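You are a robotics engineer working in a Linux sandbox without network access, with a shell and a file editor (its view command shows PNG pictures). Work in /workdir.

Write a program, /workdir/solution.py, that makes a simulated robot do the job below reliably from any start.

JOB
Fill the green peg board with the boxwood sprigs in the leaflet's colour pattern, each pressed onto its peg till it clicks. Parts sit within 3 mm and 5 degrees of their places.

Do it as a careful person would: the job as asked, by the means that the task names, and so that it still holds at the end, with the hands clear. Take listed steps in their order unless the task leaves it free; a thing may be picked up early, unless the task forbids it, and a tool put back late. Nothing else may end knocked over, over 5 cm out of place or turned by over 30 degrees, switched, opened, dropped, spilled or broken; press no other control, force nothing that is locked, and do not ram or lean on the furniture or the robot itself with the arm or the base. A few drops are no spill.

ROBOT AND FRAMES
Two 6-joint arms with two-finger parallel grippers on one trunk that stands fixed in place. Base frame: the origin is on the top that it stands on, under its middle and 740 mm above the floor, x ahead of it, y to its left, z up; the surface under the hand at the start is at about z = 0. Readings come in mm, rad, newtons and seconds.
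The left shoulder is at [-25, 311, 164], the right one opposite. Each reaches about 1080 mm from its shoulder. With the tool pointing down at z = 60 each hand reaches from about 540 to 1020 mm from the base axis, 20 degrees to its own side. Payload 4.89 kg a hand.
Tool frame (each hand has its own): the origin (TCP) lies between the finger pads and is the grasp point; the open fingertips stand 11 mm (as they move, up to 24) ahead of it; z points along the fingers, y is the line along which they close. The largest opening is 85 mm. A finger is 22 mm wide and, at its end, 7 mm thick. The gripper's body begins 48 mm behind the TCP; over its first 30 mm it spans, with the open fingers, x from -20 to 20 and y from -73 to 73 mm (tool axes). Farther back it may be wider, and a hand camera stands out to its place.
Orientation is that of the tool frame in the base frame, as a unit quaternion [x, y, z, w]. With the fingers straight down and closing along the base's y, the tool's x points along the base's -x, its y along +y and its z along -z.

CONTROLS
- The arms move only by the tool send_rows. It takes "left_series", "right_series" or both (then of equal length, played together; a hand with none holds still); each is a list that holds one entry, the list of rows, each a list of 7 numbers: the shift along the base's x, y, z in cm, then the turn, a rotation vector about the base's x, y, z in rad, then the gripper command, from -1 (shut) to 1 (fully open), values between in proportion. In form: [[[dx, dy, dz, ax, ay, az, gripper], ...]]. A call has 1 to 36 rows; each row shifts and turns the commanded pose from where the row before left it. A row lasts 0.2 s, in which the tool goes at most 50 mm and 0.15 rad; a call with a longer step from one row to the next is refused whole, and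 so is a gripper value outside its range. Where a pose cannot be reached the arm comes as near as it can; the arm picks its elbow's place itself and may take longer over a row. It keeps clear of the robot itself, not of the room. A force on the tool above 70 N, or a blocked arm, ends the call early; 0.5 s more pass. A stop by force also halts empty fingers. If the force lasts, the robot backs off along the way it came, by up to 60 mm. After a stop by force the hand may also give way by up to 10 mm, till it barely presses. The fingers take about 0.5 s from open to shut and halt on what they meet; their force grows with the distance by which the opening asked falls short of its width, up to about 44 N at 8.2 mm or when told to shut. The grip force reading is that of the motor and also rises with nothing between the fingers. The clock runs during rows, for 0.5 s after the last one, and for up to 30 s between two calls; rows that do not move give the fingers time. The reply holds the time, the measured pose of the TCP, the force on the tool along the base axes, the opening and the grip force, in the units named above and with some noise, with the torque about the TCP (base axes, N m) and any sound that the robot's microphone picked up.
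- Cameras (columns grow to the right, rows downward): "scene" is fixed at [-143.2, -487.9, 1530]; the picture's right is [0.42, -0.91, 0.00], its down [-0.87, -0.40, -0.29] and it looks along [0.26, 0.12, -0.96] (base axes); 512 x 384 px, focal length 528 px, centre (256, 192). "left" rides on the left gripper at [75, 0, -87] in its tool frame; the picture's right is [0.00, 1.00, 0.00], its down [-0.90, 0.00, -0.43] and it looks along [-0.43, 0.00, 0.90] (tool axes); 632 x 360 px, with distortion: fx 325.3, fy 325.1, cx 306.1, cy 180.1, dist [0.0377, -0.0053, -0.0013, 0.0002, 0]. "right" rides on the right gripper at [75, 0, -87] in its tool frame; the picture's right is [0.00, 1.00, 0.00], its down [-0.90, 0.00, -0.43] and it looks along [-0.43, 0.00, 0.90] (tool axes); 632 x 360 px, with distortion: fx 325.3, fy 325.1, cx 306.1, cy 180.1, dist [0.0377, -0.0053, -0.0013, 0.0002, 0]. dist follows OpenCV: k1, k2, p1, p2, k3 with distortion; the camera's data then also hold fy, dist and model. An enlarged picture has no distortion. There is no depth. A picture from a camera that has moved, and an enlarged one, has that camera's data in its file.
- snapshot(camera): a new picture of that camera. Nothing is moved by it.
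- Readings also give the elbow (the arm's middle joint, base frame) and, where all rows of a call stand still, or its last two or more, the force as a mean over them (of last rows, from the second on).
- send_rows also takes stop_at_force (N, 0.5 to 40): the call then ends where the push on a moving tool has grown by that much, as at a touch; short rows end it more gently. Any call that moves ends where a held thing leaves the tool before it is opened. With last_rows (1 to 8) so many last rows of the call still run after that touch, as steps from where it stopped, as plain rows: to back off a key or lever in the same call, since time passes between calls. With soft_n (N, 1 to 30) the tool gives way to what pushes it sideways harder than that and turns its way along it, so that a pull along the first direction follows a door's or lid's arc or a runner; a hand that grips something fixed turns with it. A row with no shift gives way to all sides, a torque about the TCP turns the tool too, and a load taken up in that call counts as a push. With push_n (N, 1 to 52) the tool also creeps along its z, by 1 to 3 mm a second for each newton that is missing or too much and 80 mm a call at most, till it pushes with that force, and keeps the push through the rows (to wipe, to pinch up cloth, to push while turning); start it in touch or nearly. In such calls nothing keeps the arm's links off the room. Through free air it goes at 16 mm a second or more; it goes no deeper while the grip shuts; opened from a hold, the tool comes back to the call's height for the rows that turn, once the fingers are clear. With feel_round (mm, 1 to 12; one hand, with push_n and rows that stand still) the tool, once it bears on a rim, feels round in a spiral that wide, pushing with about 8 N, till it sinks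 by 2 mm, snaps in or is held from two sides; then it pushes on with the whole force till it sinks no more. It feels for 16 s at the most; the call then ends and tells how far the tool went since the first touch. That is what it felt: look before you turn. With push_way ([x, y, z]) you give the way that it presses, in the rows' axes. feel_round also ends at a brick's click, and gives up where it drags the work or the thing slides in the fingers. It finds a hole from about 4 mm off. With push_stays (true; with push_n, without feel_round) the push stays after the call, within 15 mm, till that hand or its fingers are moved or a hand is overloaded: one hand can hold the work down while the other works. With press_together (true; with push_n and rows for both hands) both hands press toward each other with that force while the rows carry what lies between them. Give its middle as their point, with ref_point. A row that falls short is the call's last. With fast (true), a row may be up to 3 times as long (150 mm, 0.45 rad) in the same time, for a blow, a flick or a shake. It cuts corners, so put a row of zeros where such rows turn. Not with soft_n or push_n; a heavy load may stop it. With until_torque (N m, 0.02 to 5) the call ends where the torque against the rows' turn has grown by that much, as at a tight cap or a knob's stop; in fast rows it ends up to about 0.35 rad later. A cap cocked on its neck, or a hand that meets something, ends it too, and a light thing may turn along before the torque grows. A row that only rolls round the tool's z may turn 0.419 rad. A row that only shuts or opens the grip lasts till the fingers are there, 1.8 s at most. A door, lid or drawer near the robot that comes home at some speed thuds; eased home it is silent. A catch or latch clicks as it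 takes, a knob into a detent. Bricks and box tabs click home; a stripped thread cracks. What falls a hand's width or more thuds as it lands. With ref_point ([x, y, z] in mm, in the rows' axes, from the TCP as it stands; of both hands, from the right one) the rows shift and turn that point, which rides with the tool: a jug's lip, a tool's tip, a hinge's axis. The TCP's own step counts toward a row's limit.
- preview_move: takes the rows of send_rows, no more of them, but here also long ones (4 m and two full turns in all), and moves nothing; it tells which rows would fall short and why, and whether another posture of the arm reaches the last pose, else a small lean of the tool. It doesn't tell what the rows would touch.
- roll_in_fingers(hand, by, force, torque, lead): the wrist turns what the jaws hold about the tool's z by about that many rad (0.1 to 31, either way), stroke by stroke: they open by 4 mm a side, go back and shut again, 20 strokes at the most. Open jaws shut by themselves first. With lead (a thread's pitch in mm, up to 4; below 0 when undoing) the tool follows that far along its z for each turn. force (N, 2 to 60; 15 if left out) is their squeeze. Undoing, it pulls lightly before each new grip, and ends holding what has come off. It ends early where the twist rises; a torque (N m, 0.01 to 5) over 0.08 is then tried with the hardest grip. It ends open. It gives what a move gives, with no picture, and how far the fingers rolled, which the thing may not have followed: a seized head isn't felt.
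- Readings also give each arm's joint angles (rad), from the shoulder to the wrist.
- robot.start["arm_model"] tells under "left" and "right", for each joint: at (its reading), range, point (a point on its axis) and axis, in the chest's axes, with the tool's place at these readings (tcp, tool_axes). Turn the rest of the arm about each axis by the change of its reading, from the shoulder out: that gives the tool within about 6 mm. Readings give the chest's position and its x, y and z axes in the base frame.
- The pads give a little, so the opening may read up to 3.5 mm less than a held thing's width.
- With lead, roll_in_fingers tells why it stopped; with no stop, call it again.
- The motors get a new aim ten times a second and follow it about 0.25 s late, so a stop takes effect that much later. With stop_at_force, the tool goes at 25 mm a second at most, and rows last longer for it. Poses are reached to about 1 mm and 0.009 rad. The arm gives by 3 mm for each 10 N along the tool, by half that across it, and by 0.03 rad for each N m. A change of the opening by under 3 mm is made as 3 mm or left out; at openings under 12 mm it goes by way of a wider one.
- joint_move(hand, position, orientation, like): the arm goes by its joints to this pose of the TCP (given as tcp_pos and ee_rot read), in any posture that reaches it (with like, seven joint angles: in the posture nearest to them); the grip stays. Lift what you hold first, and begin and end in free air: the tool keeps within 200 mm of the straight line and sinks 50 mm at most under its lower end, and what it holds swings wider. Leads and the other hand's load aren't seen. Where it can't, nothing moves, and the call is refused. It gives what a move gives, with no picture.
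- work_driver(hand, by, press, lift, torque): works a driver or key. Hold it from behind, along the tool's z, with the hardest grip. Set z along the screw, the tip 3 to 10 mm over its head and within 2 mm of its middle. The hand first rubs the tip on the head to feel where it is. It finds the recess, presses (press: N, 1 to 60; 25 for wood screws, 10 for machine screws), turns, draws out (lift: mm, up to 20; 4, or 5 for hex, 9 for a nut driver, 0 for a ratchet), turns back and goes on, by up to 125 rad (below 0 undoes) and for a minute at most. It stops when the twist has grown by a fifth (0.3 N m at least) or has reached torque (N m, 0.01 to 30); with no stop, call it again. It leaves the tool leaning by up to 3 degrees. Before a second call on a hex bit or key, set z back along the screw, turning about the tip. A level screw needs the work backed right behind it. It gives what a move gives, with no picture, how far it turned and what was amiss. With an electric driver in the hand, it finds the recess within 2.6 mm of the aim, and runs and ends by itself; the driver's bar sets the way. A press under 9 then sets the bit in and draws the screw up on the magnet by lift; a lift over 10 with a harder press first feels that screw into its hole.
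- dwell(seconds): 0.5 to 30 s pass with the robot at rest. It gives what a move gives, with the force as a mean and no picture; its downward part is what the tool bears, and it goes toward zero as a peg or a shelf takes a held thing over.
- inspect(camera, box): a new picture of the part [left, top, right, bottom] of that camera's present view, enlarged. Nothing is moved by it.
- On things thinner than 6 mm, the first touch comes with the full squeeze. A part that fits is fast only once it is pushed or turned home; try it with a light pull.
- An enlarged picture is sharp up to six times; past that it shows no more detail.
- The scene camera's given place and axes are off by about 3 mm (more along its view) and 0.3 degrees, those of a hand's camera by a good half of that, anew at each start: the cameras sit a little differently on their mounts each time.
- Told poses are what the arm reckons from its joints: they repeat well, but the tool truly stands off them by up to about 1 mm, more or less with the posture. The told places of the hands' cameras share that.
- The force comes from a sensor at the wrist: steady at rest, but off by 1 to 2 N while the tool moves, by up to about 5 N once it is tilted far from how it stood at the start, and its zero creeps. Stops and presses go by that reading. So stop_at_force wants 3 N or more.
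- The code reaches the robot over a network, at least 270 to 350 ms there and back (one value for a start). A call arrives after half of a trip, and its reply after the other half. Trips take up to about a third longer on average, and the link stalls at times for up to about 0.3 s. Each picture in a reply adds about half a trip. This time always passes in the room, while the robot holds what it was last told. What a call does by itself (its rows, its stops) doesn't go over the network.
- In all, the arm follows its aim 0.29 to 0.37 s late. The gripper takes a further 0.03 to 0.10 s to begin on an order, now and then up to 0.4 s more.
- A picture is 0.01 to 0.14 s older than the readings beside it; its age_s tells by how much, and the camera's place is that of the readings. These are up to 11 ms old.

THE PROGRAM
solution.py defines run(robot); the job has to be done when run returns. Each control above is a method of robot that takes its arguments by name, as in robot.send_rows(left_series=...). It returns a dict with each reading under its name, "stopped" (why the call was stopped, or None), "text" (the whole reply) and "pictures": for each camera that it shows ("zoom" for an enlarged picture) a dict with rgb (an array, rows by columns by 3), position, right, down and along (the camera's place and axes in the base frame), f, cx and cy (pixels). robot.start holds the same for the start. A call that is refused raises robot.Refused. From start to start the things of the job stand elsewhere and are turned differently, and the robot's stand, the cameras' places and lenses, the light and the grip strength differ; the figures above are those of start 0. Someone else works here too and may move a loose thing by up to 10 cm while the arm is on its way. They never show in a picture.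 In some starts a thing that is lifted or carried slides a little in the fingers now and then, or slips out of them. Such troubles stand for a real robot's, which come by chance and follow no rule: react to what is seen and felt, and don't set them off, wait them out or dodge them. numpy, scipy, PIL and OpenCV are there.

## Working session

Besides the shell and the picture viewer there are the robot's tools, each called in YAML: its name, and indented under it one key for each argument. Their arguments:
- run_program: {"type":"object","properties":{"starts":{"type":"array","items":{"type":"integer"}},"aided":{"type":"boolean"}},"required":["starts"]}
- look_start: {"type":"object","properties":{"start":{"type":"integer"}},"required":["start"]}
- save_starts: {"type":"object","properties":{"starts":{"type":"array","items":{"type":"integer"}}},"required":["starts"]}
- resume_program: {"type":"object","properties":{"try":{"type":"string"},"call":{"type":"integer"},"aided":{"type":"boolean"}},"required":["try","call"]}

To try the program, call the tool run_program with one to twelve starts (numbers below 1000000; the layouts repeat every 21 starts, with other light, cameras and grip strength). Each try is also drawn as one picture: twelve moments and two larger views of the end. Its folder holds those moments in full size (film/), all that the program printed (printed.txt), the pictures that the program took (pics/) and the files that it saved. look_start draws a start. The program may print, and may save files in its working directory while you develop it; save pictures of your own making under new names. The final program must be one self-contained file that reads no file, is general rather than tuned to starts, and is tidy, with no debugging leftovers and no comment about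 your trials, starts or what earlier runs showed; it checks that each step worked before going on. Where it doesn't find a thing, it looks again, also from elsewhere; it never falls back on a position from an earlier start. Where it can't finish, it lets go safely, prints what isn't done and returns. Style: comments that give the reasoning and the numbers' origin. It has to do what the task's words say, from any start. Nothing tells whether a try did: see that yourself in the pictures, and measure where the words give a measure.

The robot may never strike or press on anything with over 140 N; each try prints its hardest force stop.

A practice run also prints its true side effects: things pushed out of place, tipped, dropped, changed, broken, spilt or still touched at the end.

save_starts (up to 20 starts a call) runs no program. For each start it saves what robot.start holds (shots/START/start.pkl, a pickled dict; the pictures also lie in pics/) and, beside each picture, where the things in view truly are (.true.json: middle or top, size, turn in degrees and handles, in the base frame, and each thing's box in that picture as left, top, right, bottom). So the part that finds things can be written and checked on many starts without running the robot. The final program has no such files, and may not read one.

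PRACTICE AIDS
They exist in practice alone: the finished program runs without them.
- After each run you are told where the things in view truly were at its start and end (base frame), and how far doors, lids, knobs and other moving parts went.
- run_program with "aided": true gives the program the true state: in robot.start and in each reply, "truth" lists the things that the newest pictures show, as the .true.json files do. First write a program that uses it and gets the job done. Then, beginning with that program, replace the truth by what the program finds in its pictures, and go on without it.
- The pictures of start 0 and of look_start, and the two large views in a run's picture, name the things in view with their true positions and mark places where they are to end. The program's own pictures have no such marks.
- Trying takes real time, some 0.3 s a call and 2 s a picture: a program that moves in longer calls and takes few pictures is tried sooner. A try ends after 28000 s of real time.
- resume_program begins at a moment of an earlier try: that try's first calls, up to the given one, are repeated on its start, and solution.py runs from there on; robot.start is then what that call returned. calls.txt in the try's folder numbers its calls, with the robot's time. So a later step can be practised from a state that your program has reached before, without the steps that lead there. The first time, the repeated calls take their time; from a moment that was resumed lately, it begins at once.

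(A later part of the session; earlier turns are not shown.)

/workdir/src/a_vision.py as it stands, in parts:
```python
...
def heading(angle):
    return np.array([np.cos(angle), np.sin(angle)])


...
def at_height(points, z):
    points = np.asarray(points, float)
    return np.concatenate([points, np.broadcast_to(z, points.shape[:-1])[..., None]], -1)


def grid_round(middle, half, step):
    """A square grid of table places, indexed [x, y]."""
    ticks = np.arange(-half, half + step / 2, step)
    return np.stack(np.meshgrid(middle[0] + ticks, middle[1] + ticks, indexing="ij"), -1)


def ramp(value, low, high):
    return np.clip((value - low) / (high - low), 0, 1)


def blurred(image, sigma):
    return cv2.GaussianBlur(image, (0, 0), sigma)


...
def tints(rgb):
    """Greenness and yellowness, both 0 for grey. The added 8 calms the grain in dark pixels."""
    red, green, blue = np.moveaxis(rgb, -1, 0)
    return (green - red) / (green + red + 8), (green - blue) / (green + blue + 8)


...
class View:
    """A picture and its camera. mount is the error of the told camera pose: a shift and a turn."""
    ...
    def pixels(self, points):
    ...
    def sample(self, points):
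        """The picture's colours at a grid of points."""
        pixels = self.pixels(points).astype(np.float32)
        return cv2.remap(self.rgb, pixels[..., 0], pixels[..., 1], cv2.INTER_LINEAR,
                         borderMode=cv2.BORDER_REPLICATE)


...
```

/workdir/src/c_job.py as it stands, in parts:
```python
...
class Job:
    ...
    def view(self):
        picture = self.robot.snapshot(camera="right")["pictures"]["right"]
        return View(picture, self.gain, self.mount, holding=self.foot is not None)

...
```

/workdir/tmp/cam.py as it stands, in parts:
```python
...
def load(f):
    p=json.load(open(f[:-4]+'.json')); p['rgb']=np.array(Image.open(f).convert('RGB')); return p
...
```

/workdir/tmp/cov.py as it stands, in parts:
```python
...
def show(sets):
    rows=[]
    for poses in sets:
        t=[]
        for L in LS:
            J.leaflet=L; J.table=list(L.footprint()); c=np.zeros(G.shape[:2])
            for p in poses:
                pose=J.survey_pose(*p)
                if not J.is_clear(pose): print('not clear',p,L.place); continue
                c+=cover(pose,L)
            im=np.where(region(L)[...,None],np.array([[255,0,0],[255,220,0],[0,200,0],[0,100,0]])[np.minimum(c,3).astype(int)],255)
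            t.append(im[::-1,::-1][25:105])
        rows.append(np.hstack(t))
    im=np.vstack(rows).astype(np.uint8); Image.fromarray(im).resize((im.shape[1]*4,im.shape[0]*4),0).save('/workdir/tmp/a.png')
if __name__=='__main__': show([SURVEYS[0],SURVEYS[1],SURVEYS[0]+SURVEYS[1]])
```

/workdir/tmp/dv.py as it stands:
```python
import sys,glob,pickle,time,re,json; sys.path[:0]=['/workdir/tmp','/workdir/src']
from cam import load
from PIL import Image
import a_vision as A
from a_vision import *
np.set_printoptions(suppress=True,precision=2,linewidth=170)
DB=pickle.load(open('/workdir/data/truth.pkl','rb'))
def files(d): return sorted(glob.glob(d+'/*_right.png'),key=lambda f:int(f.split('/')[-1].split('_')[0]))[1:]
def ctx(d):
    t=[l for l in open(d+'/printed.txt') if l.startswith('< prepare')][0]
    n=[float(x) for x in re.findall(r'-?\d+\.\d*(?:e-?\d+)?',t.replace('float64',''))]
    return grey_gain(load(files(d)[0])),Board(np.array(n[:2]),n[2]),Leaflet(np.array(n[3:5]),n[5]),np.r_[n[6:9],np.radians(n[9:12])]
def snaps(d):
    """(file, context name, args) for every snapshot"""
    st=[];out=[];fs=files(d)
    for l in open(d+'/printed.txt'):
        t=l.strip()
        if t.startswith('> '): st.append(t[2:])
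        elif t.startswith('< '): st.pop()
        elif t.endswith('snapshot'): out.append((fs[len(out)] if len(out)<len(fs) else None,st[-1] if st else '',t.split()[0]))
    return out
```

```bash
cd /workdir; grep -h -E "^DROP|Error|Traceback" runs/023_*/printed.txt | sed "s/'name': 'boxwood sprig', //; s/'size.*0\], 'yaw/'yaw/" | cut -c1-200; ls -la runs/023_*/*.pkl
```

```text
DROP white [ 320.   -120.     75.      0.96    1.08] {'centre': [348.0, -105.0, 21.0], 'yaw': 47.0, 'tilt': 124, 'foot_top_z': [-18.0, 59.0]}
DROP yellow [ 260.   -140.     75.      1.48    0.87] {'centre': [247.0, -144.0, 24.0], 'yaw': 145.0, 'tilt': 46, 'foot_top_z': [-17.0, 64.0]}
DROP green [ 320.   -200.     75.      0.14    1.08] {'centre': [374.0, -150.0, 21.0], 'yaw': -125.0, 'tilt': 124, 'foot_top_z': [-18.0, 59.0]}
DROP white [280.   -40.    75.     0.93   0.87] {'centre': [319.0, -144.0, 21.0], 'yaw': -20.0, 'tilt': 124, 'foot_top_z': [-18.0, 59.0]}
DROP yellow [ 383.85 -431.39   85.      0.      0.3 ] {'centre': [395.0, -378.0, 37.0], 'yaw': -99.0, 'tilt': 125, 'foot_top_z': [0.0, 74.0]}
DROP green [ 293.85 -441.39   85.      0.      0.3 ] {'centre': [155.0, -491.0, 23.0], 'yaw': 153.0, 'tilt': 0, 'foot_top_z': [0.0, 46.0]}
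DROP white [ 280.   -180.     75.      0.77    1.08] {'centre': [280.0, -147.0, 21.0], 'yaw': 166.0, 'tilt': 124, 'foot_top_z': [-18.0, 59.0]}
DROP green [380.   -60.    75.     0.91   1.08] {'centre': [403.0, 48.0, 21.0], 'yaw': 55.0, 'tilt': 124, 'foot_top_z': [-18.0, 59.0]}
DROP yellow [380.   -60.    75.     1.01   0.87] {'centre': [397.0, -78.0, 24.0], 'yaw': 57.0, 'tilt': 46, 'foot_top_z': [-17.0, 64.0]}
DROP green [300.   -40.    75.     1.54   1.08] {'centre': [373.0, -26.0, 24.0], 'yaw': -165.0, 'tilt': 50, 'foot_top_z': [-18.0, 66.0]}
DROP white [280.   -40.    75.     0.85   0.87] {'centre': [279.0, 70.0, 24.0], 'yaw': 59.0, 'tilt': 46, 'foot_top_z': [-17.0, 64.0]}
DROP green [280.   -40.    75.     1.23   1.08] {'centre': [250.0, 42.0, 21.0], 'yaw': -30.0, 'tilt': 124, 'foot_top_z': [-18.0, 59.0]}
DROP yellow [ 380.38 -436.57   85.      0.      0.3 ] {'centre': [398.0, -386.0, 40.0], 'yaw': 130.0, 'tilt': 46, 'foot_top_z': [-1.0, 80.0]}
DROP green [ 290.38 -446.57   85.      0.      0.3 ] {'centre': [397.0, -96.0, 24.0], 'yaw': 56.0, 'tilt': 46, 'foot_top_z': [-10.0, 57.0]}
DROP green [ 250.38 -411.57   85.      0.      0.3 ] {'centre': [501.0, -101.0, 21.0], 'yaw': -50.0, 'tilt': 124, 'foot_top_z': [-18.0, 59.0]}
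DROP white [320.   -60.    75.     0.88   1.08] {'centre': [378.0, 51.0, 24.0], 'yaw': -158.0, 'tilt': 46, 'foot_top_z': [-17.0, 64.0]}
DROP green [320.   -60.    75.     1.42   0.61] {'centre': [308.0, -101.0, 24.0], 'yaw': 105.0, 'tilt': 46, 'foot_top_z': [-17.0, 64.0]}
DROP yellow [380.   -40.    75.     0.91   0.61] {'centre': [360.0, -105.0, 21.0], 'yaw': -64.0, 'tilt': 124, 'foot_top_z': [-18.0, 59.0]}
DROP green [ 240.   -160.     75.      1.31    0.61] {'centre': [309.0, -185.0, 21.0], 'yaw': -38.0, 'tilt': 130, 'foot_top_z': [-20.0, 63.0]}
DROP green [ 220.   -120.     75.      0.69    0.61] {'centre': [256.0, -199.0, 21.0], 'yaw': 106.0, 'tilt': 124, 'foot_top_z': [-18.0, 59.0]}
DROP yellow [ 380.82 -334.16   85.      0.      0.3 ] {'centre': [395.0, -253.0, 37.0], 'yaw': -35.0, 'tilt': 124, 'foot_top_z': [-2.0, 75.0]}
DROP green [ 250.82 -309.16   85.      0.      0.3 ] {'centre': [324.0, -241.0, 40.0], 'yaw': -7.0, 'tilt': 46, 'foot_top_z': [-1.0, 80.0]}
-rw-r--r-- 1 agent agent 17762646 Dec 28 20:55 runs/023_start38/drops.pkl
-rw-r--r-- 1 agent agent 34840300 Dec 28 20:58 runs/023_start39/drops.pkl
-rw-r--r-- 1 agent agent 25277371 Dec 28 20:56 runs/023_start40/drops.pkl
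```

```bash
cd /workdir
for s in 38 39 40; do cp runs/023_start$s/drops.pkl data/drops$s.pkl; done
cat > tmp/dd.py <<'E'
from dv import *
DR=[]
for s in (38,39,40):
    for k,d in enumerate(pickle.load(open(f'/workdir/data/drops{s}.pkl','rb'))):
        d['name']=f'{s}.{k}'; d['V']=[View(p,d['gain'],d['mount']) for p in d['views']]; d['c']=np.array(d['true']['centre']); DR.append(d)
def crop(v,c,half=50,size=150,img=None):
    x,y=v.pixels(c); img=np.clip(v.rgb*150/np.percentile(v.rgb,70),0,255) if img is None else img
    return cv2.resize(cv2.getRectSubPix(img.astype(np.float32),(2*half,2*half),(float(x),float(y))),(size,size),interpolation=cv2.INTER_CUBIC).clip(0,255).astype(np.uint8)
def sheet(rows,f='/workdir/tmp/a.png',cols=2):
    w=max(len(r) for r in rows); rows=[np.hstack(r+[r[0]*0]*(w-len(r))) for r in rows]
    while len(rows)%cols: rows.append(rows[0]*0)
    Image.fromarray(np.vstack([np.hstack(rows[i:i+cols]) for i in range(0,len(rows),cols)])).save(f)
if __name__=='__main__':
    rows=[]
    for d in DR:
        r=[crop(v,d['c']) for v in d['V']]
        if not r: print('no views',d['name']); continue
        cv2.putText(r[0],f"{d['name']} {d['true']['tilt']}",(2,14),0,.5,(255,0,0),2); rows.append(r)
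    sheet(rows)
E
python3 tmp/dd.py
```

```text
no views 38.5
```

View /workdir/tmp/a.png

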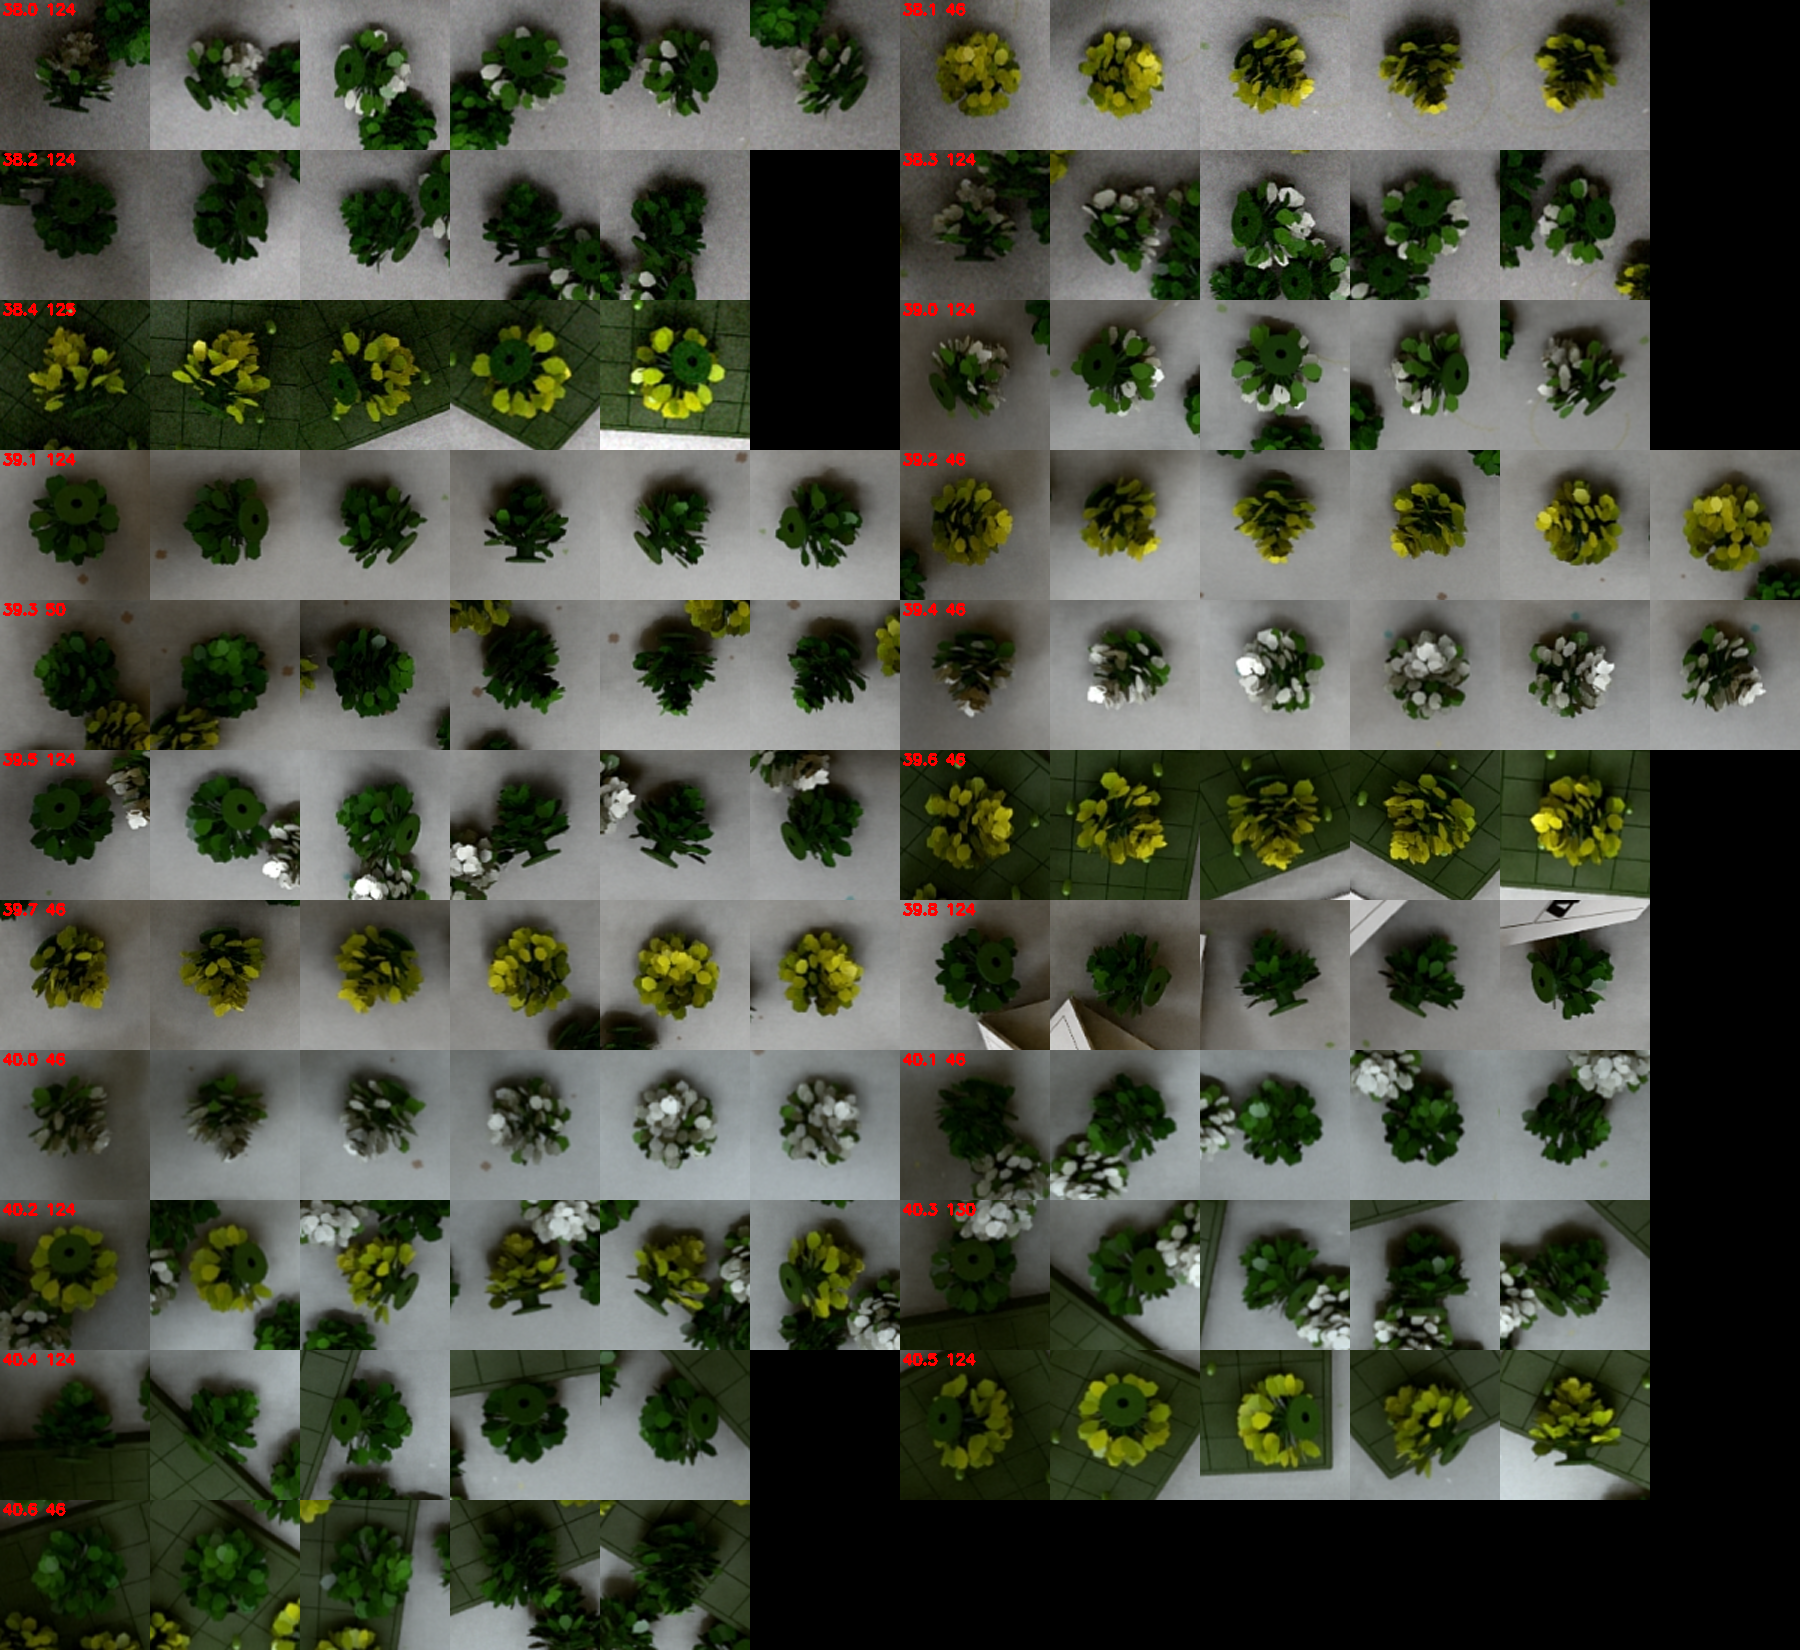

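```bash
cd /workdir && cat > tmp/ax.py <<'E'
from dd import *
PROFILE=((0,11),(2.5,11),(2.6,4.5),(7,4.5),(9,13),(13,22),(19,23),(26,19),(33,12),(41,9),(45,4))
RESTS=((0,23),(46,24),(124,21))
def foliage_mask(rgb,step):
    g,y=tints(blurred(rgb,0.6/step))
    level=np.log(rgb.mean(-1)+12)
    rough=blurred(abs(blurred(level,0.7/step)-blurred(level,2/step)),1.5/step)
    return ramp(y,0.2,0.4),ramp(rough,0.03,0.07)
def outline(view,centre,axis,half,step,prof=PROFILE):
    u=np.cross(axis,(0.3,0.5,0.8)); u/=np.linalg.norm(u); w=np.cross(axis,u)
    ring=heading(np.arange(20)*np.pi/10).T@np.array([u,w])
    pts=np.array([centre+(h-23)*axis+r*ring for h,r in prof])
    flat=view.eye[:2]+(pts[...,:2]-view.eye[:2])*((view.eye[2]-centre[2])/(view.eye[2]-pts[...,2]))[...,None]
    px=np.round((flat-centre[:2]+half)/step*16).astype(np.int32)[...,::-1]
    n=int(2*half/step)+1; im=np.zeros((n,n),np.uint8)
    for a,b in zip(px,px[1:]): cv2.fillConvexPoly(im,cv2.convexHull(np.vstack([a,b])),1,shift=4)
    return im.astype(np.float32)
def axis_of(t,a): return np.r_[np.sin(t)*heading(a),np.cos(t)]
def masks(d,c,half,step):
    out=[]
    for v in d['V']:
        t,r=foliage_mask(v.sample(at_height(grid_round(c,half,step),c[2])),step)
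        out.append(np.maximum(t,r) if d['colour']=='white' else t)
    return out
def fit(d,c,prof=PROFILE):
    step=1.;M=masks(d,c,46,step); res=[]
    for t,z in RESTS:
        for a in np.radians(range(0,360,15) if t else [0]):
            ax=axis_of(np.radians(t),a)
            s=sum(cv2.matchTemplate(2*m.astype(np.float32)-1,outline(v,c,ax,36,step,prof),cv2.TM_CCORR) for v,m in zip(d['V'],M))/len(M)
            i,j=np.unravel_index(s.argmax(),s.shape); res.append((s.max(),t,np.degrees(a),c[:2]+(np.array([i,j])-10)*step))
    return sorted(res,key=lambda r:-r[0])
if __name__=='__main__':
    rows=[]
    for d in DR:
        if not d['V'] or d['c'][2]>30: continue
        if d['name']=='39.7': d['colour']='yellow'
        c=np.r_[d['c'][:2],22.]; r=fit(d,c); b=r[0]
        best={t:max((x for x in r if x[1]==t),key=lambda x:x[0]) for t,_ in RESTS}
        print(d['name'],d['colour'][0],d['true']['tilt'],'->',b[1],'OK' if abs(b[1]-d['true']['tilt'])<10 else 'XX',{t:(int(x[0]),int(x[2])) for t,x in best.items()},b[3]-c[:2])
        row=[]
        for v,m in zip(d['V'],masks(d,np.r_[b[3],22],36,1.)):
            o=outline(v,np.r_[b[3],22],axis_of(np.radians(b[1]),np.radians(b[2])),36,1.)
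            row.append(cv2.resize((np.dstack([m,o*.6+m*.4,m*0+o*.5])*255).astype(np.uint8),(130,130)))
        rows.append(row)
    sheet(rows)
E
python3 tmp/ax.py
```

```text
38.0 w 124 -> 46 XX {0: (1646, 0), 46: (1684, 150), 124: (1668, 75)} [-3. -1.]
38.1 y 46 -> 46 OK {0: (1272, 0), 46: (1399, 105), 124: (1265, 285)} [1. 1.]
38.2 g 124 -> 46 XX {0: (821, 0), 46: (887, 90), 124: (878, 255)} [1. 8.]
38.3 w 124 -> 124 OK {0: (1659, 0), 46: (1685, 225), 124: (1693, 75)} [2. 0.]
39.0 w 124 -> 46 XX {0: (1674, 0), 46: (1717, 315), 124: (1712, 14)} [-3. -3.]
39.1 g 124 -> 0 XX {0: (1055, 0), 46: (1046, 195), 124: (1009, 270)} [0. 2.]
39.2 y 46 -> 46 OK {0: (1438, 0), 46: (1544, 14), 124: (1419, 90)} [0. 0.]
39.3 g 50 -> 46 OK {0: (948, 0), 46: (1013, 135), 124: (940, 315)} [0. 1.]
39.4 w 46 -> 46 OK {0: (1632, 0), 46: (1652, 285), 124: (1598, 345)} [-1. -1.]
39.5 g 124 -> 124 OK {0: (1093, 0), 46: (1101, 119), 124: (1107, 300)} [ 0. -1.]
39.7 y 46 -> 46 OK {0: (1487, 0), 46: (1574, 330), 124: (1447, 150)} [0. 0.]
39.8 g 124 -> 124 OK {0: (1014, 0), 46: (1076, 135), 124: (1103, 210)} [-2.  0.]
40.0 w 46 -> 46 OK {0: (1571, 0), 46: (1600, 345), 124: (1518, 165)} [0. 1.]
40.1 g 46 -> 46 OK {0: (1213, 0), 46: (1273, 239), 124: (1188, 315)} [-1.  0.]
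40.2 y 124 -> 46 XX {0: (1368, 0), 46: (1378, 195), 124: (1341, 270)} [-4.  1.]
40.3 g 130 -> 46 XX {0: (1222, 0), 46: (1289, 300), 124: (1233, 255)} [ 3. -2.]
40.4 g 124 -> 46 XX {0: (1346, 0), 46: (1368, 255), 124: (1328, 270)} [-1. -7.]
```

View /workdir/tmp/a.png

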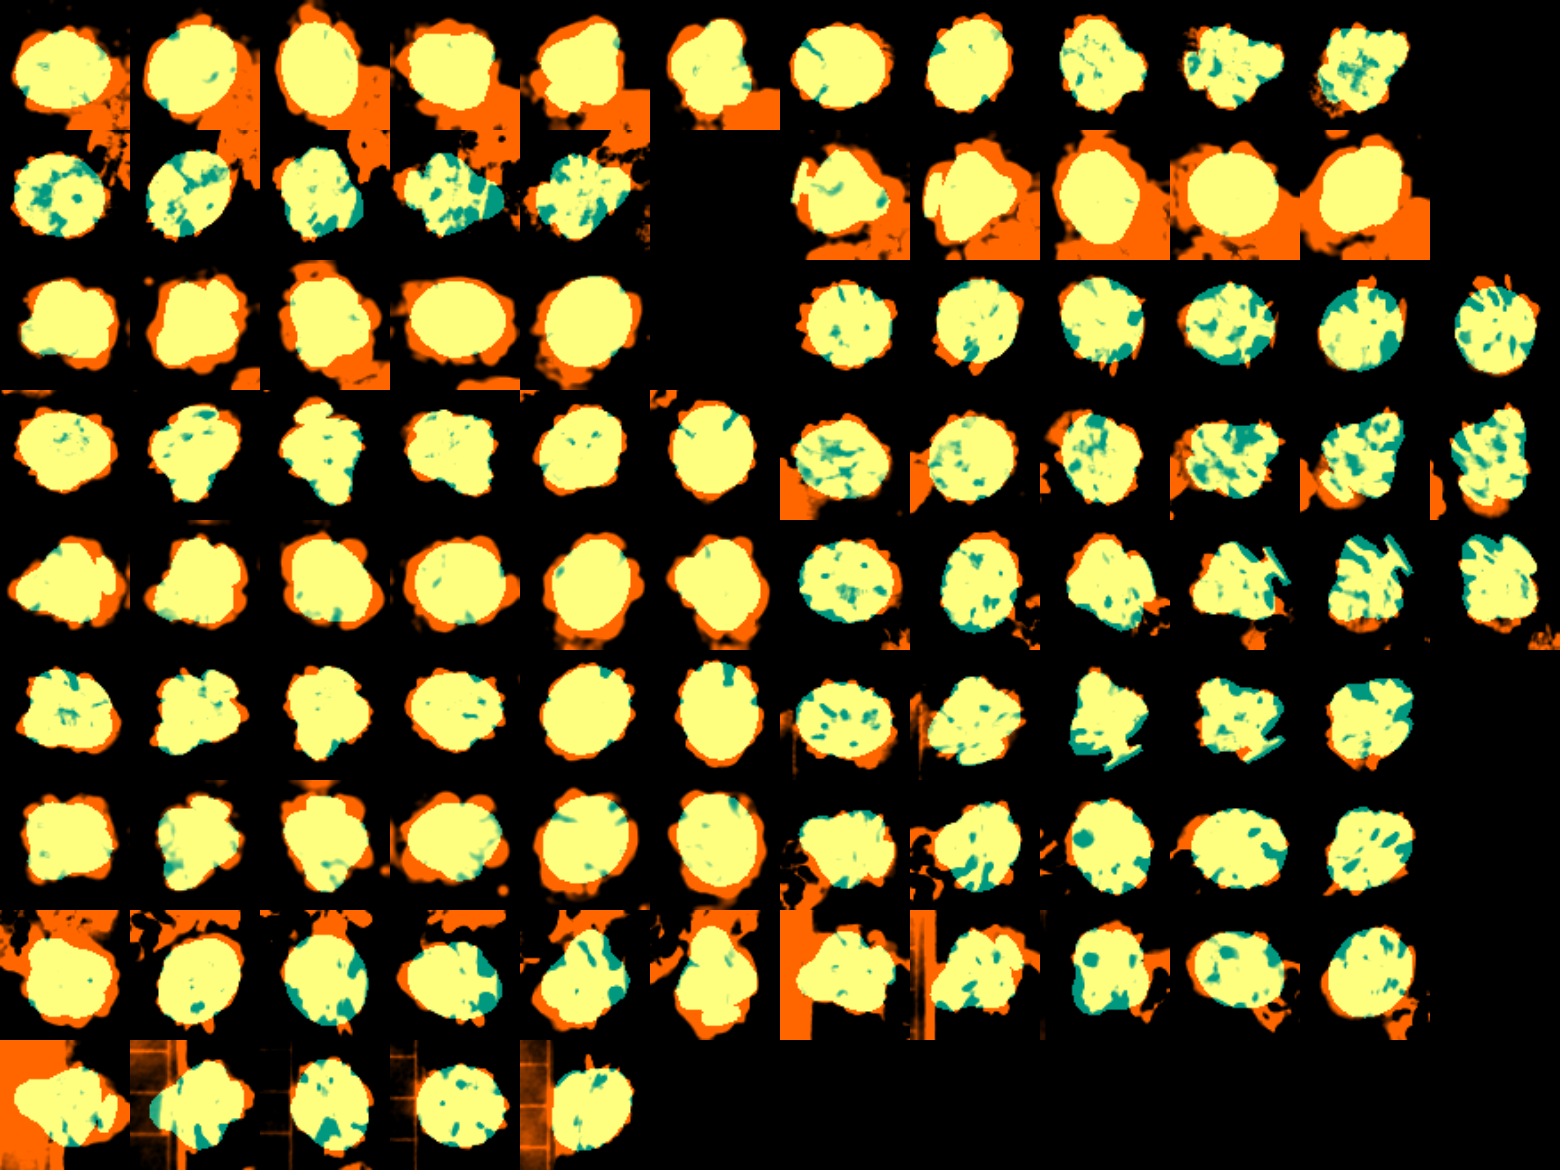

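```bash
cd /workdir && wc -l src/*.py && cat src/a_vision.py
```

```text
  331 src/a_vision.py
  194 src/b_arm.py
  490 src/c_job.py
   57 src/z_debug.py
 1072 total
"""Fill the peg board with boxwood sprigs in the leaflet's colour pattern.

The right arm does all the work; the left one is only moved out of its way.

1. Read the pattern off the leaflet, find the board and the sprigs, and calibrate the hand
   camera on the pegs.
2. For each peg, in the order of the leaflet's steps: look closely at a sprig of its colour,
   squeeze the sprig's top from two sides so that it sits on a known axis, carry it over,
   sight the peg again, feel the sprig onto it and press till it clicks.
3. Look over the board and mend what is missing.

Lengths are in mm, angles in rad, forces in N; places are in the base frame.
"""
import re
from dataclasses import dataclass

import cv2
import numpy as np
from scipy import ndimage
from scipy.optimize import least_squares
from scipy.spatial.transform import Rotation

# The board, measured in calibrated pictures. Its own x runs across the rows, away from the reader.
BOARD_SIDE = 250.0
BOARD_TOP = 16.0
PEG_TOP = 27.0
PEG_PROFILE = ((16.0, 3.2), (23.5, 3.0), (27.0, 1.4))       # (height, radius)
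PEGS = np.array([(47.2 * (2 - row), 57.4 * ((count - 1) / 2 - k))
                 for row, count in enumerate((4, 3, 4, 3, 4)) for k in range(count)])

# A sprig, measured by touch: a wide body with a narrow top on it, both soft.
SPRIG_RADIUS = 25.0
SPRIG_HEIGHT = 46.0
SHOULDER = 30.5                 # height of the body
OUTLINE_HEIGHT = 16.0           # where it is widest, so where its outline from above lies
TOP_WIDTH = 23.0                # the top at rest; the full grip squashes it to about 16.5

# The leaflet is an A3 sheet on a stand. Its own origin is the middle of the lower edge and its x
# runs away from the reader. The "from above" panel is a dark square at the lower right.
SHEET_WIDTH = 420.0
SHEET_LENGTH = 300.0
SHEET_LEAN = np.radians(61)
STAND_DEPTH = 193.0
PANEL_SIDE = 103.0
PANEL_MIDDLE = (64.0, -134.0)   # up the slope, to the left


class GiveUp(Exception):
    """The job cannot be carried on."""


def heading(angle):
    return np.array([np.cos(angle), np.sin(angle)])


def turned(points, angle):
    """Turn points about the vertical."""
    c, s = heading(angle)
    return np.asarray(points, float) @ np.array([[c, s], [-s, c]])


def at_height(points, z):
    points = np.asarray(points, float)
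    return np.concatenate([points, np.broadcast_to(z, points.shape[:-1])[..., None]], -1)


def grid_round(middle, half, step):
    """A square grid of table places, indexed [x, y]."""
    ticks = np.arange(-half, half + step / 2, step)
    return np.stack(np.meshgrid(middle[0] + ticks, middle[1] + ticks, indexing="ij"), -1)


def ramp(value, low, high):
    return np.clip((value - low) / (high - low), 0, 1)


def blurred(image, sigma):
    return cv2.GaussianBlur(image, (0, 0), sigma)


def ring_mean(image, inner, outer):
    """The mean of an image over a ring round each pixel."""
    ticks = np.arange(-int(outer) - 1, int(outer) + 2)
    radius = np.hypot(ticks[:, None], ticks)
    ring = np.clip(outer + 0.5 - radius, 0, 1) * np.clip(radius + 1 - inner, 0, 1)
    return cv2.filter2D(image.astype(np.float32), -1, ring / ring.sum())


def tints(rgb):
    """Greenness and yellowness, both 0 for grey. The added 8 calms the grain in dark pixels."""
    red, green, blue = np.moveaxis(rgb, -1, 0)
    return (green - red) / (green + red + 8), (green - blue) / (green + blue + 8)


def colour_name(rgb):
    """Sprigs measure (greenness, yellowness): green (0.4, 0.7), yellow (0, 0.8), white (0, 0.05)."""
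    greenness, yellowness = tints(rgb)
    return "green" if greenness > 0.12 else "yellow" if yellowness > 0.35 else "white"


def grey_gain(picture):
    """Channel gains that turn the table, which is most of the near-grey pixels, neutral."""
    rgb = blurred(np.asarray(picture["rgb"], np.float32), 1.5)
    greenness, yellowness = tints(rgb)
    table = np.median(rgb[(abs(greenness) < 0.12) & (abs(yellowness) < 0.17) & (rgb[..., 1] > 50)], 0)
    return (table[1] / table).astype(np.float32)


class View:
    """A picture and its camera. mount is the error of the told camera pose: a shift and a turn."""

    def __init__(self, picture, gain, mount, holding=False):
        self.picture = picture
        self.holding = holding
        self.rgb = np.asarray(picture["rgb"], np.float32) * gain
        self.lens = np.array([[picture["f"], 0, picture["cx"]],
                              [0, picture.get("fy", picture["f"]), picture["cy"]], [0, 0, 1]], float)
        self.distortion = np.array(picture.get("dist", np.zeros(5)), float)
        self.set_mount(mount)

    def set_mount(self, mount):
        told = np.array([self.picture[axis] for axis in ("right", "down", "along")], float)
        self.eye = self.picture["position"] + mount[:3] @ told
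        self.axes = Rotation.from_rotvec(mount[3:]).as_matrix().T @ told

    def slopes(self, points):
        """Where points lie in the picture of an ideal camera with focal length 1."""
        local = (points - self.eye) @ self.axes.T
        return np.clip(local[..., :2] / np.maximum(local[..., 2:], 1), -1.5, 1.5)

    def pixels(self, points):
        x, y = np.moveaxis(self.slopes(points), -1, 0)
        k1, k2, p1, p2, k3 = self.distortion
        r2 = x * x + y * y
        radial = 1 + r2 * (k1 + r2 * (k2 + r2 * k3))
        bent = np.stack([x * radial + 2 * p1 * x * y + p2 * (r2 + 2 * x * x),
                         y * radial + 2 * p2 * x * y + p1 * (r2 + 2 * y * y)], -1)
        return bent * np.diag(self.lens)[:2] + self.lens[:2, 2]

    def shows(self, points):
        """Which points lie in the picture and not behind the fingers or the sprig in them."""
        pixels = self.pixels(points)
        inside = ((pixels >= 0) & (pixels <= np.array(self.rgb.shape[1::-1]) - 1)).all(-1)
        x, y = np.moveaxis(self.slopes(points), -1, 0)
        if self.holding:
            return inside & (y < np.where(abs(x) < 0.25, -0.12, 0.12))
        # The open fingers are two wedges that rise from the picture's lower corners.
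        fingers = (y > 0.12) & (abs(x) > 0.3) & ((abs(x) < 0.34 + 1.15 * y) | (y > 0.38))
        return inside & ~fingers

    def sample(self, points):
        """The picture's colours at a grid of points."""
        pixels = self.pixels(points).astype(np.float32)
        return cv2.remap(self.rgb, pixels[..., 0], pixels[..., 1], cv2.INTER_LINEAR,
                         borderMode=cv2.BORDER_REPLICATE)


@dataclass
class Leaflet:
    place: np.ndarray
    yaw: float

    def on_sheet(self, spots):
        """The points at (up the slope, to the left) on the printed side."""
        spots = np.asarray(spots, float)
        flat = turned(spots * (np.cos(SHEET_LEAN), 1), self.yaw) + self.place
        return at_height(flat, 2 + spots[..., 0] * np.sin(SHEET_LEAN))

    def on_panel(self, spots):
        """The points of the panel that picture these spots of the board."""
        return self.on_sheet(np.asarray(spots) * PANEL_SIDE / BOARD_SIDE + PANEL_MIDDLE)

    def footprint(self):
        return self.place + turned([(x, y * SHEET_WIDTH / 2) for x in (0, STAND_DEPTH) for y in (-1, 1)],
                                   self.yaw)

    def distance(self, points):
        """How far points are outside the wedge that the sheet and its stand fill."""
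        x, y = np.moveaxis(turned(points[..., :2] - self.place, -self.yaw), -1, 0)
        z = points[..., 2]
        across = np.max([z * np.cos(SHEET_LEAN) - x * np.sin(SHEET_LEAN), x - STAND_DEPTH,
                         z - SHEET_LENGTH * np.sin(SHEET_LEAN) - 4], 0)
        return np.hypot(np.maximum(across, 0), np.maximum(abs(y) - SHEET_WIDTH / 2, 0))

    def hides(self, eye, points):
        """Which points are seen through the sheet, where the printed sprigs would mislead."""
        origin, up, left = self.on_sheet([(0, 0), (1, 0), (0, 1)])
        up, left = up - origin, left - origin
        normal = np.cross(up, left)
        rays = points - eye
        with np.errstate(divide="ignore", invalid="ignore"):
            hit = eye - origin + rays * (((origin - eye) @ normal) / (rays @ normal))[..., None]
        return ((abs(hit @ left) < SHEET_WIDTH / 2 + 3)
                & (abs(hit @ up - SHEET_LENGTH / 2) < SHEET_LENGTH / 2 + 3))


def find_leaflet(view):
    """The leaflet's pose from its panel: the one dark quadrangle that fits a square of that size."""
    green = blurred(view.rgb[..., 1], 0.7)
    paper = cv2.dilate(green, np.ones((61, 61), np.uint8))
    dark = cv2.morphologyEx((green < 0.55 * paper).astype(np.uint8), cv2.MORPH_OPEN, np.ones((3, 3), np.uint8))
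    count, labels, stats, _ = cv2.connectedComponentsWithStats(dark, connectivity=4)
    corners = BOARD_SIDE / 2 * np.array([(1, 1), (1, -1), (-1, -1), (-1, 1)])
    best, least = None, 0.025       # the other, skewed drawings misfit by over 5 % of their size
    for label in range(1, count):
        if not 800 < stats[label, cv2.CC_STAT_AREA] < 30000:
            continue
        hull = cv2.convexHull(cv2.findNonZero((labels == label).astype(np.uint8)))
        size = cv2.arcLength(hull, True) / 4
        quad = cv2.approxPolyDP(hull, 0.1 * size, True)[:, 0].astype(float)
        if len(quad) != 4:
            continue
        # The camera hangs upside down: the panel's upper left corner is the picture's lower right.
        offsets = quad - quad.mean(0)
        quad = quad[np.argsort(np.arctan2(offsets[:, 1], offsets[:, 0]) % (2 * np.pi))]
        yaw = np.arctan2(view.axes[2, 1], view.axes[2, 0])
        guess = np.r_[view.eye[:2] + 250 * heading(yaw), yaw]
        fit = least_squares(lambda q: (view.pixels(Leaflet(q[:2], q[2]).on_panel(corners)) - quad).ravel(),
                            guess, x_scale=(100, 100, 1))
        misfit = np.sqrt(np.mean(fit.fun ** 2)) / size
        if misfit < least:
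            best, least = Leaflet(fit.x[:2], fit.x[2]), misfit
    return best


def read_pattern(view, leaflet):
    """The colour of each peg's sprig in the panel."""
    return [colour_name(view.sample(leaflet.on_panel(grid_round(peg, 12, 2))).mean((0, 1))) for peg in PEGS]


@dataclass
class Board:
    place: np.ndarray
    yaw: float

    def pegs(self):
        return self.place + turned(PEGS, self.yaw)

    def distance(self, places):
        """How far places lie outside the board's outline; negative inside."""
        return abs(turned(places - self.place, -self.yaw)).max(-1) - BOARD_SIDE / 2


def find_board(views, leaflet, middle):
    """The board's outline: the dull green square. Its yaw is known up to quarter turns."""
    step = 3.0
    grid = grid_round(middle, 540, step)
    points = at_height(grid, BOARD_TOP)
    votes = np.zeros(grid.shape[:2])
    for view in views:
        greenness, yellowness = tints(blurred(view.sample(points), 1))
        # The board measures 0.06 to 0.16 and 0.26 to 0.42; the table is at 0 in both.
        dull_green = (greenness > 0.025) & (yellowness > 0.13)
        votes += np.where(dull_green, 1, -0.7) * (view.shows(points) & ~leaflet.hides(view.eye, points))
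    # An opening wider than a sprig leaves the board alone.
    solid = ndimage.binary_fill_holes(ndimage.binary_closing(votes > 0, np.ones((3, 3))))
    solid = ndimage.binary_opening(solid, np.ones((21, 21)))
    labels, count = ndimage.label(solid)
    for label in range(1, count + 1):
        place, sides, degrees = cv2.minAreaRect(grid[labels == label].astype(np.float32))
        if all(abs(side - BOARD_SIDE) < 30 for side in sides):
            return Board(np.array(place), np.radians(degrees))
    return None


def find_peg(view, guess, reach):
    """The foot of a peg within reach of a guess, by its outline as seen from this camera."""
    step = 0.25
    lean = (guess - view.eye[:2]) / (view.eye[2] - BOARD_TOP)
    half = np.ceil(6 + (PEG_TOP - BOARD_TOP) * np.abs(lean).max())
    points = at_height(grid_round(guess, half + reach, step), BOARD_TOP)
    if not view.shows(at_height(grid_round(guess, half, half), BOARD_TOP)).all():
        return None
    offsets = grid_round((0, 0), half, step)
    outline = np.zeros(offsets.shape[:2], np.float32)
    for z in np.arange(BOARD_TOP, PEG_TOP + 0.1, 0.5):
        radius = np.interp(z, *zip(*PEG_PROFILE))
        away = np.linalg.norm(offsets - lean * (z - BOARD_TOP), axis=-1)
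        outline = np.maximum(outline, ramp(radius - away, -0.3, 0.3).astype(np.float32))
    # In green minus blue a peg stands out from the board on its lit and its shaded side alike.
    rgb = view.sample(points)
    vivid = rgb[..., 1] - rgb[..., 2]
    match = cv2.matchTemplate(np.minimum(vivid, 1.9 * np.median(vivid)), outline, cv2.TM_CCOEFF_NORMED)
    i, j = np.unravel_index(match.argmax(), match.shape)
    if match[i, j] < 0.7 or not (0 < i < len(match) - 1 and 0 < j < len(match) - 1):
        return None
    crest = [(c - a) / (2 * (2 * b - a - c) + 1e-9) for a, b, c in (match[i - 1:i + 2, j], match[i, j - 1:j + 2])]
    return guess - reach + step * (np.array([i, j]) + crest)


@dataclass(eq=False)
class Sprig:
    place: np.ndarray
    colour: str
    score: float
    failures: int = 0


def leafiness(rgb, step):
    """1 on foliage, 0 on the table or the board: by a strong tint or, for white leaves, by roughness."""
    _, yellowness = tints(blurred(rgb, 1.5 / step))
    level = np.log(rgb.mean(-1) + 12)
    roughness = blurred(abs(blurred(level, 1.4 / step) - blurred(level, 4 / step)), 3 / step)
    # Sprigs have a roughness of 0.08 to 0.23, the table of about 0.02.
    return ramp(yellowness, 0.42, 0.56), ramp(roughness, 0.05, 0.1)


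def find_sprigs(view, leaflet, middle, half, step):
    """The sprigs in a square of the table: discs of foliage with little of it round them."""
    grid = grid_round(middle, half, step)
    points = at_height(grid, OUTLINE_HEIGHT)
    rgb = view.sample(points)
    seen = view.shows(points) & ~leaflet.hides(view.eye, points)
    whole = ring_mean(seen, 0, 24 / step) > 0.97
    mean = ring_mean(rgb, 0, 17 / step)
    greenness, yellowness = tints(mean)
    tinted, rough = leafiness(rgb, step)
    # Shade can tint the board as strongly as a leaf, and an edge is rough too, but only along a line.
    tinted_disc = (yellowness > 0.48) & (greenness > -0.06) & (ring_mean(rough, 0, 17 / step) > 0.35)
    # A white ring with a dark hole is as rough as white foliage, but has no green leaves round its rim.
    specks = ring_mean(ramp(tints(blurred(rgb, 1 / step))[0] - greenness, 0.03, 0.12), 10 / step, 25 / step)
    white_disc = (abs(yellowness - 0.08) < 0.2) & (abs(greenness) < 0.1) & (specks > 0.02)
    sprigs = []
    for foliage, radius, fitting, least in ((tinted, 23, tinted_disc, 0.5), (rough, 25, white_disc, 0.66)):
        foliage = foliage * seen
        score = ring_mean(foliage, 0, radius / step) - ring_mean(foliage, (radius + 5) / step, (radius + 13) / step)
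        peaks = (score == ndimage.maximum_filter(score, int(40 / step))) & (score > least) & whole & fitting
        for i, j in np.argwhere(peaks):
            if all(np.linalg.norm(grid[i, j] - other.place) > 35 for other in sprigs):
                sprigs.append(Sprig(grid[i, j], colour_name(mean[i, j]), float(score[i, j])))
    return sprigs
```

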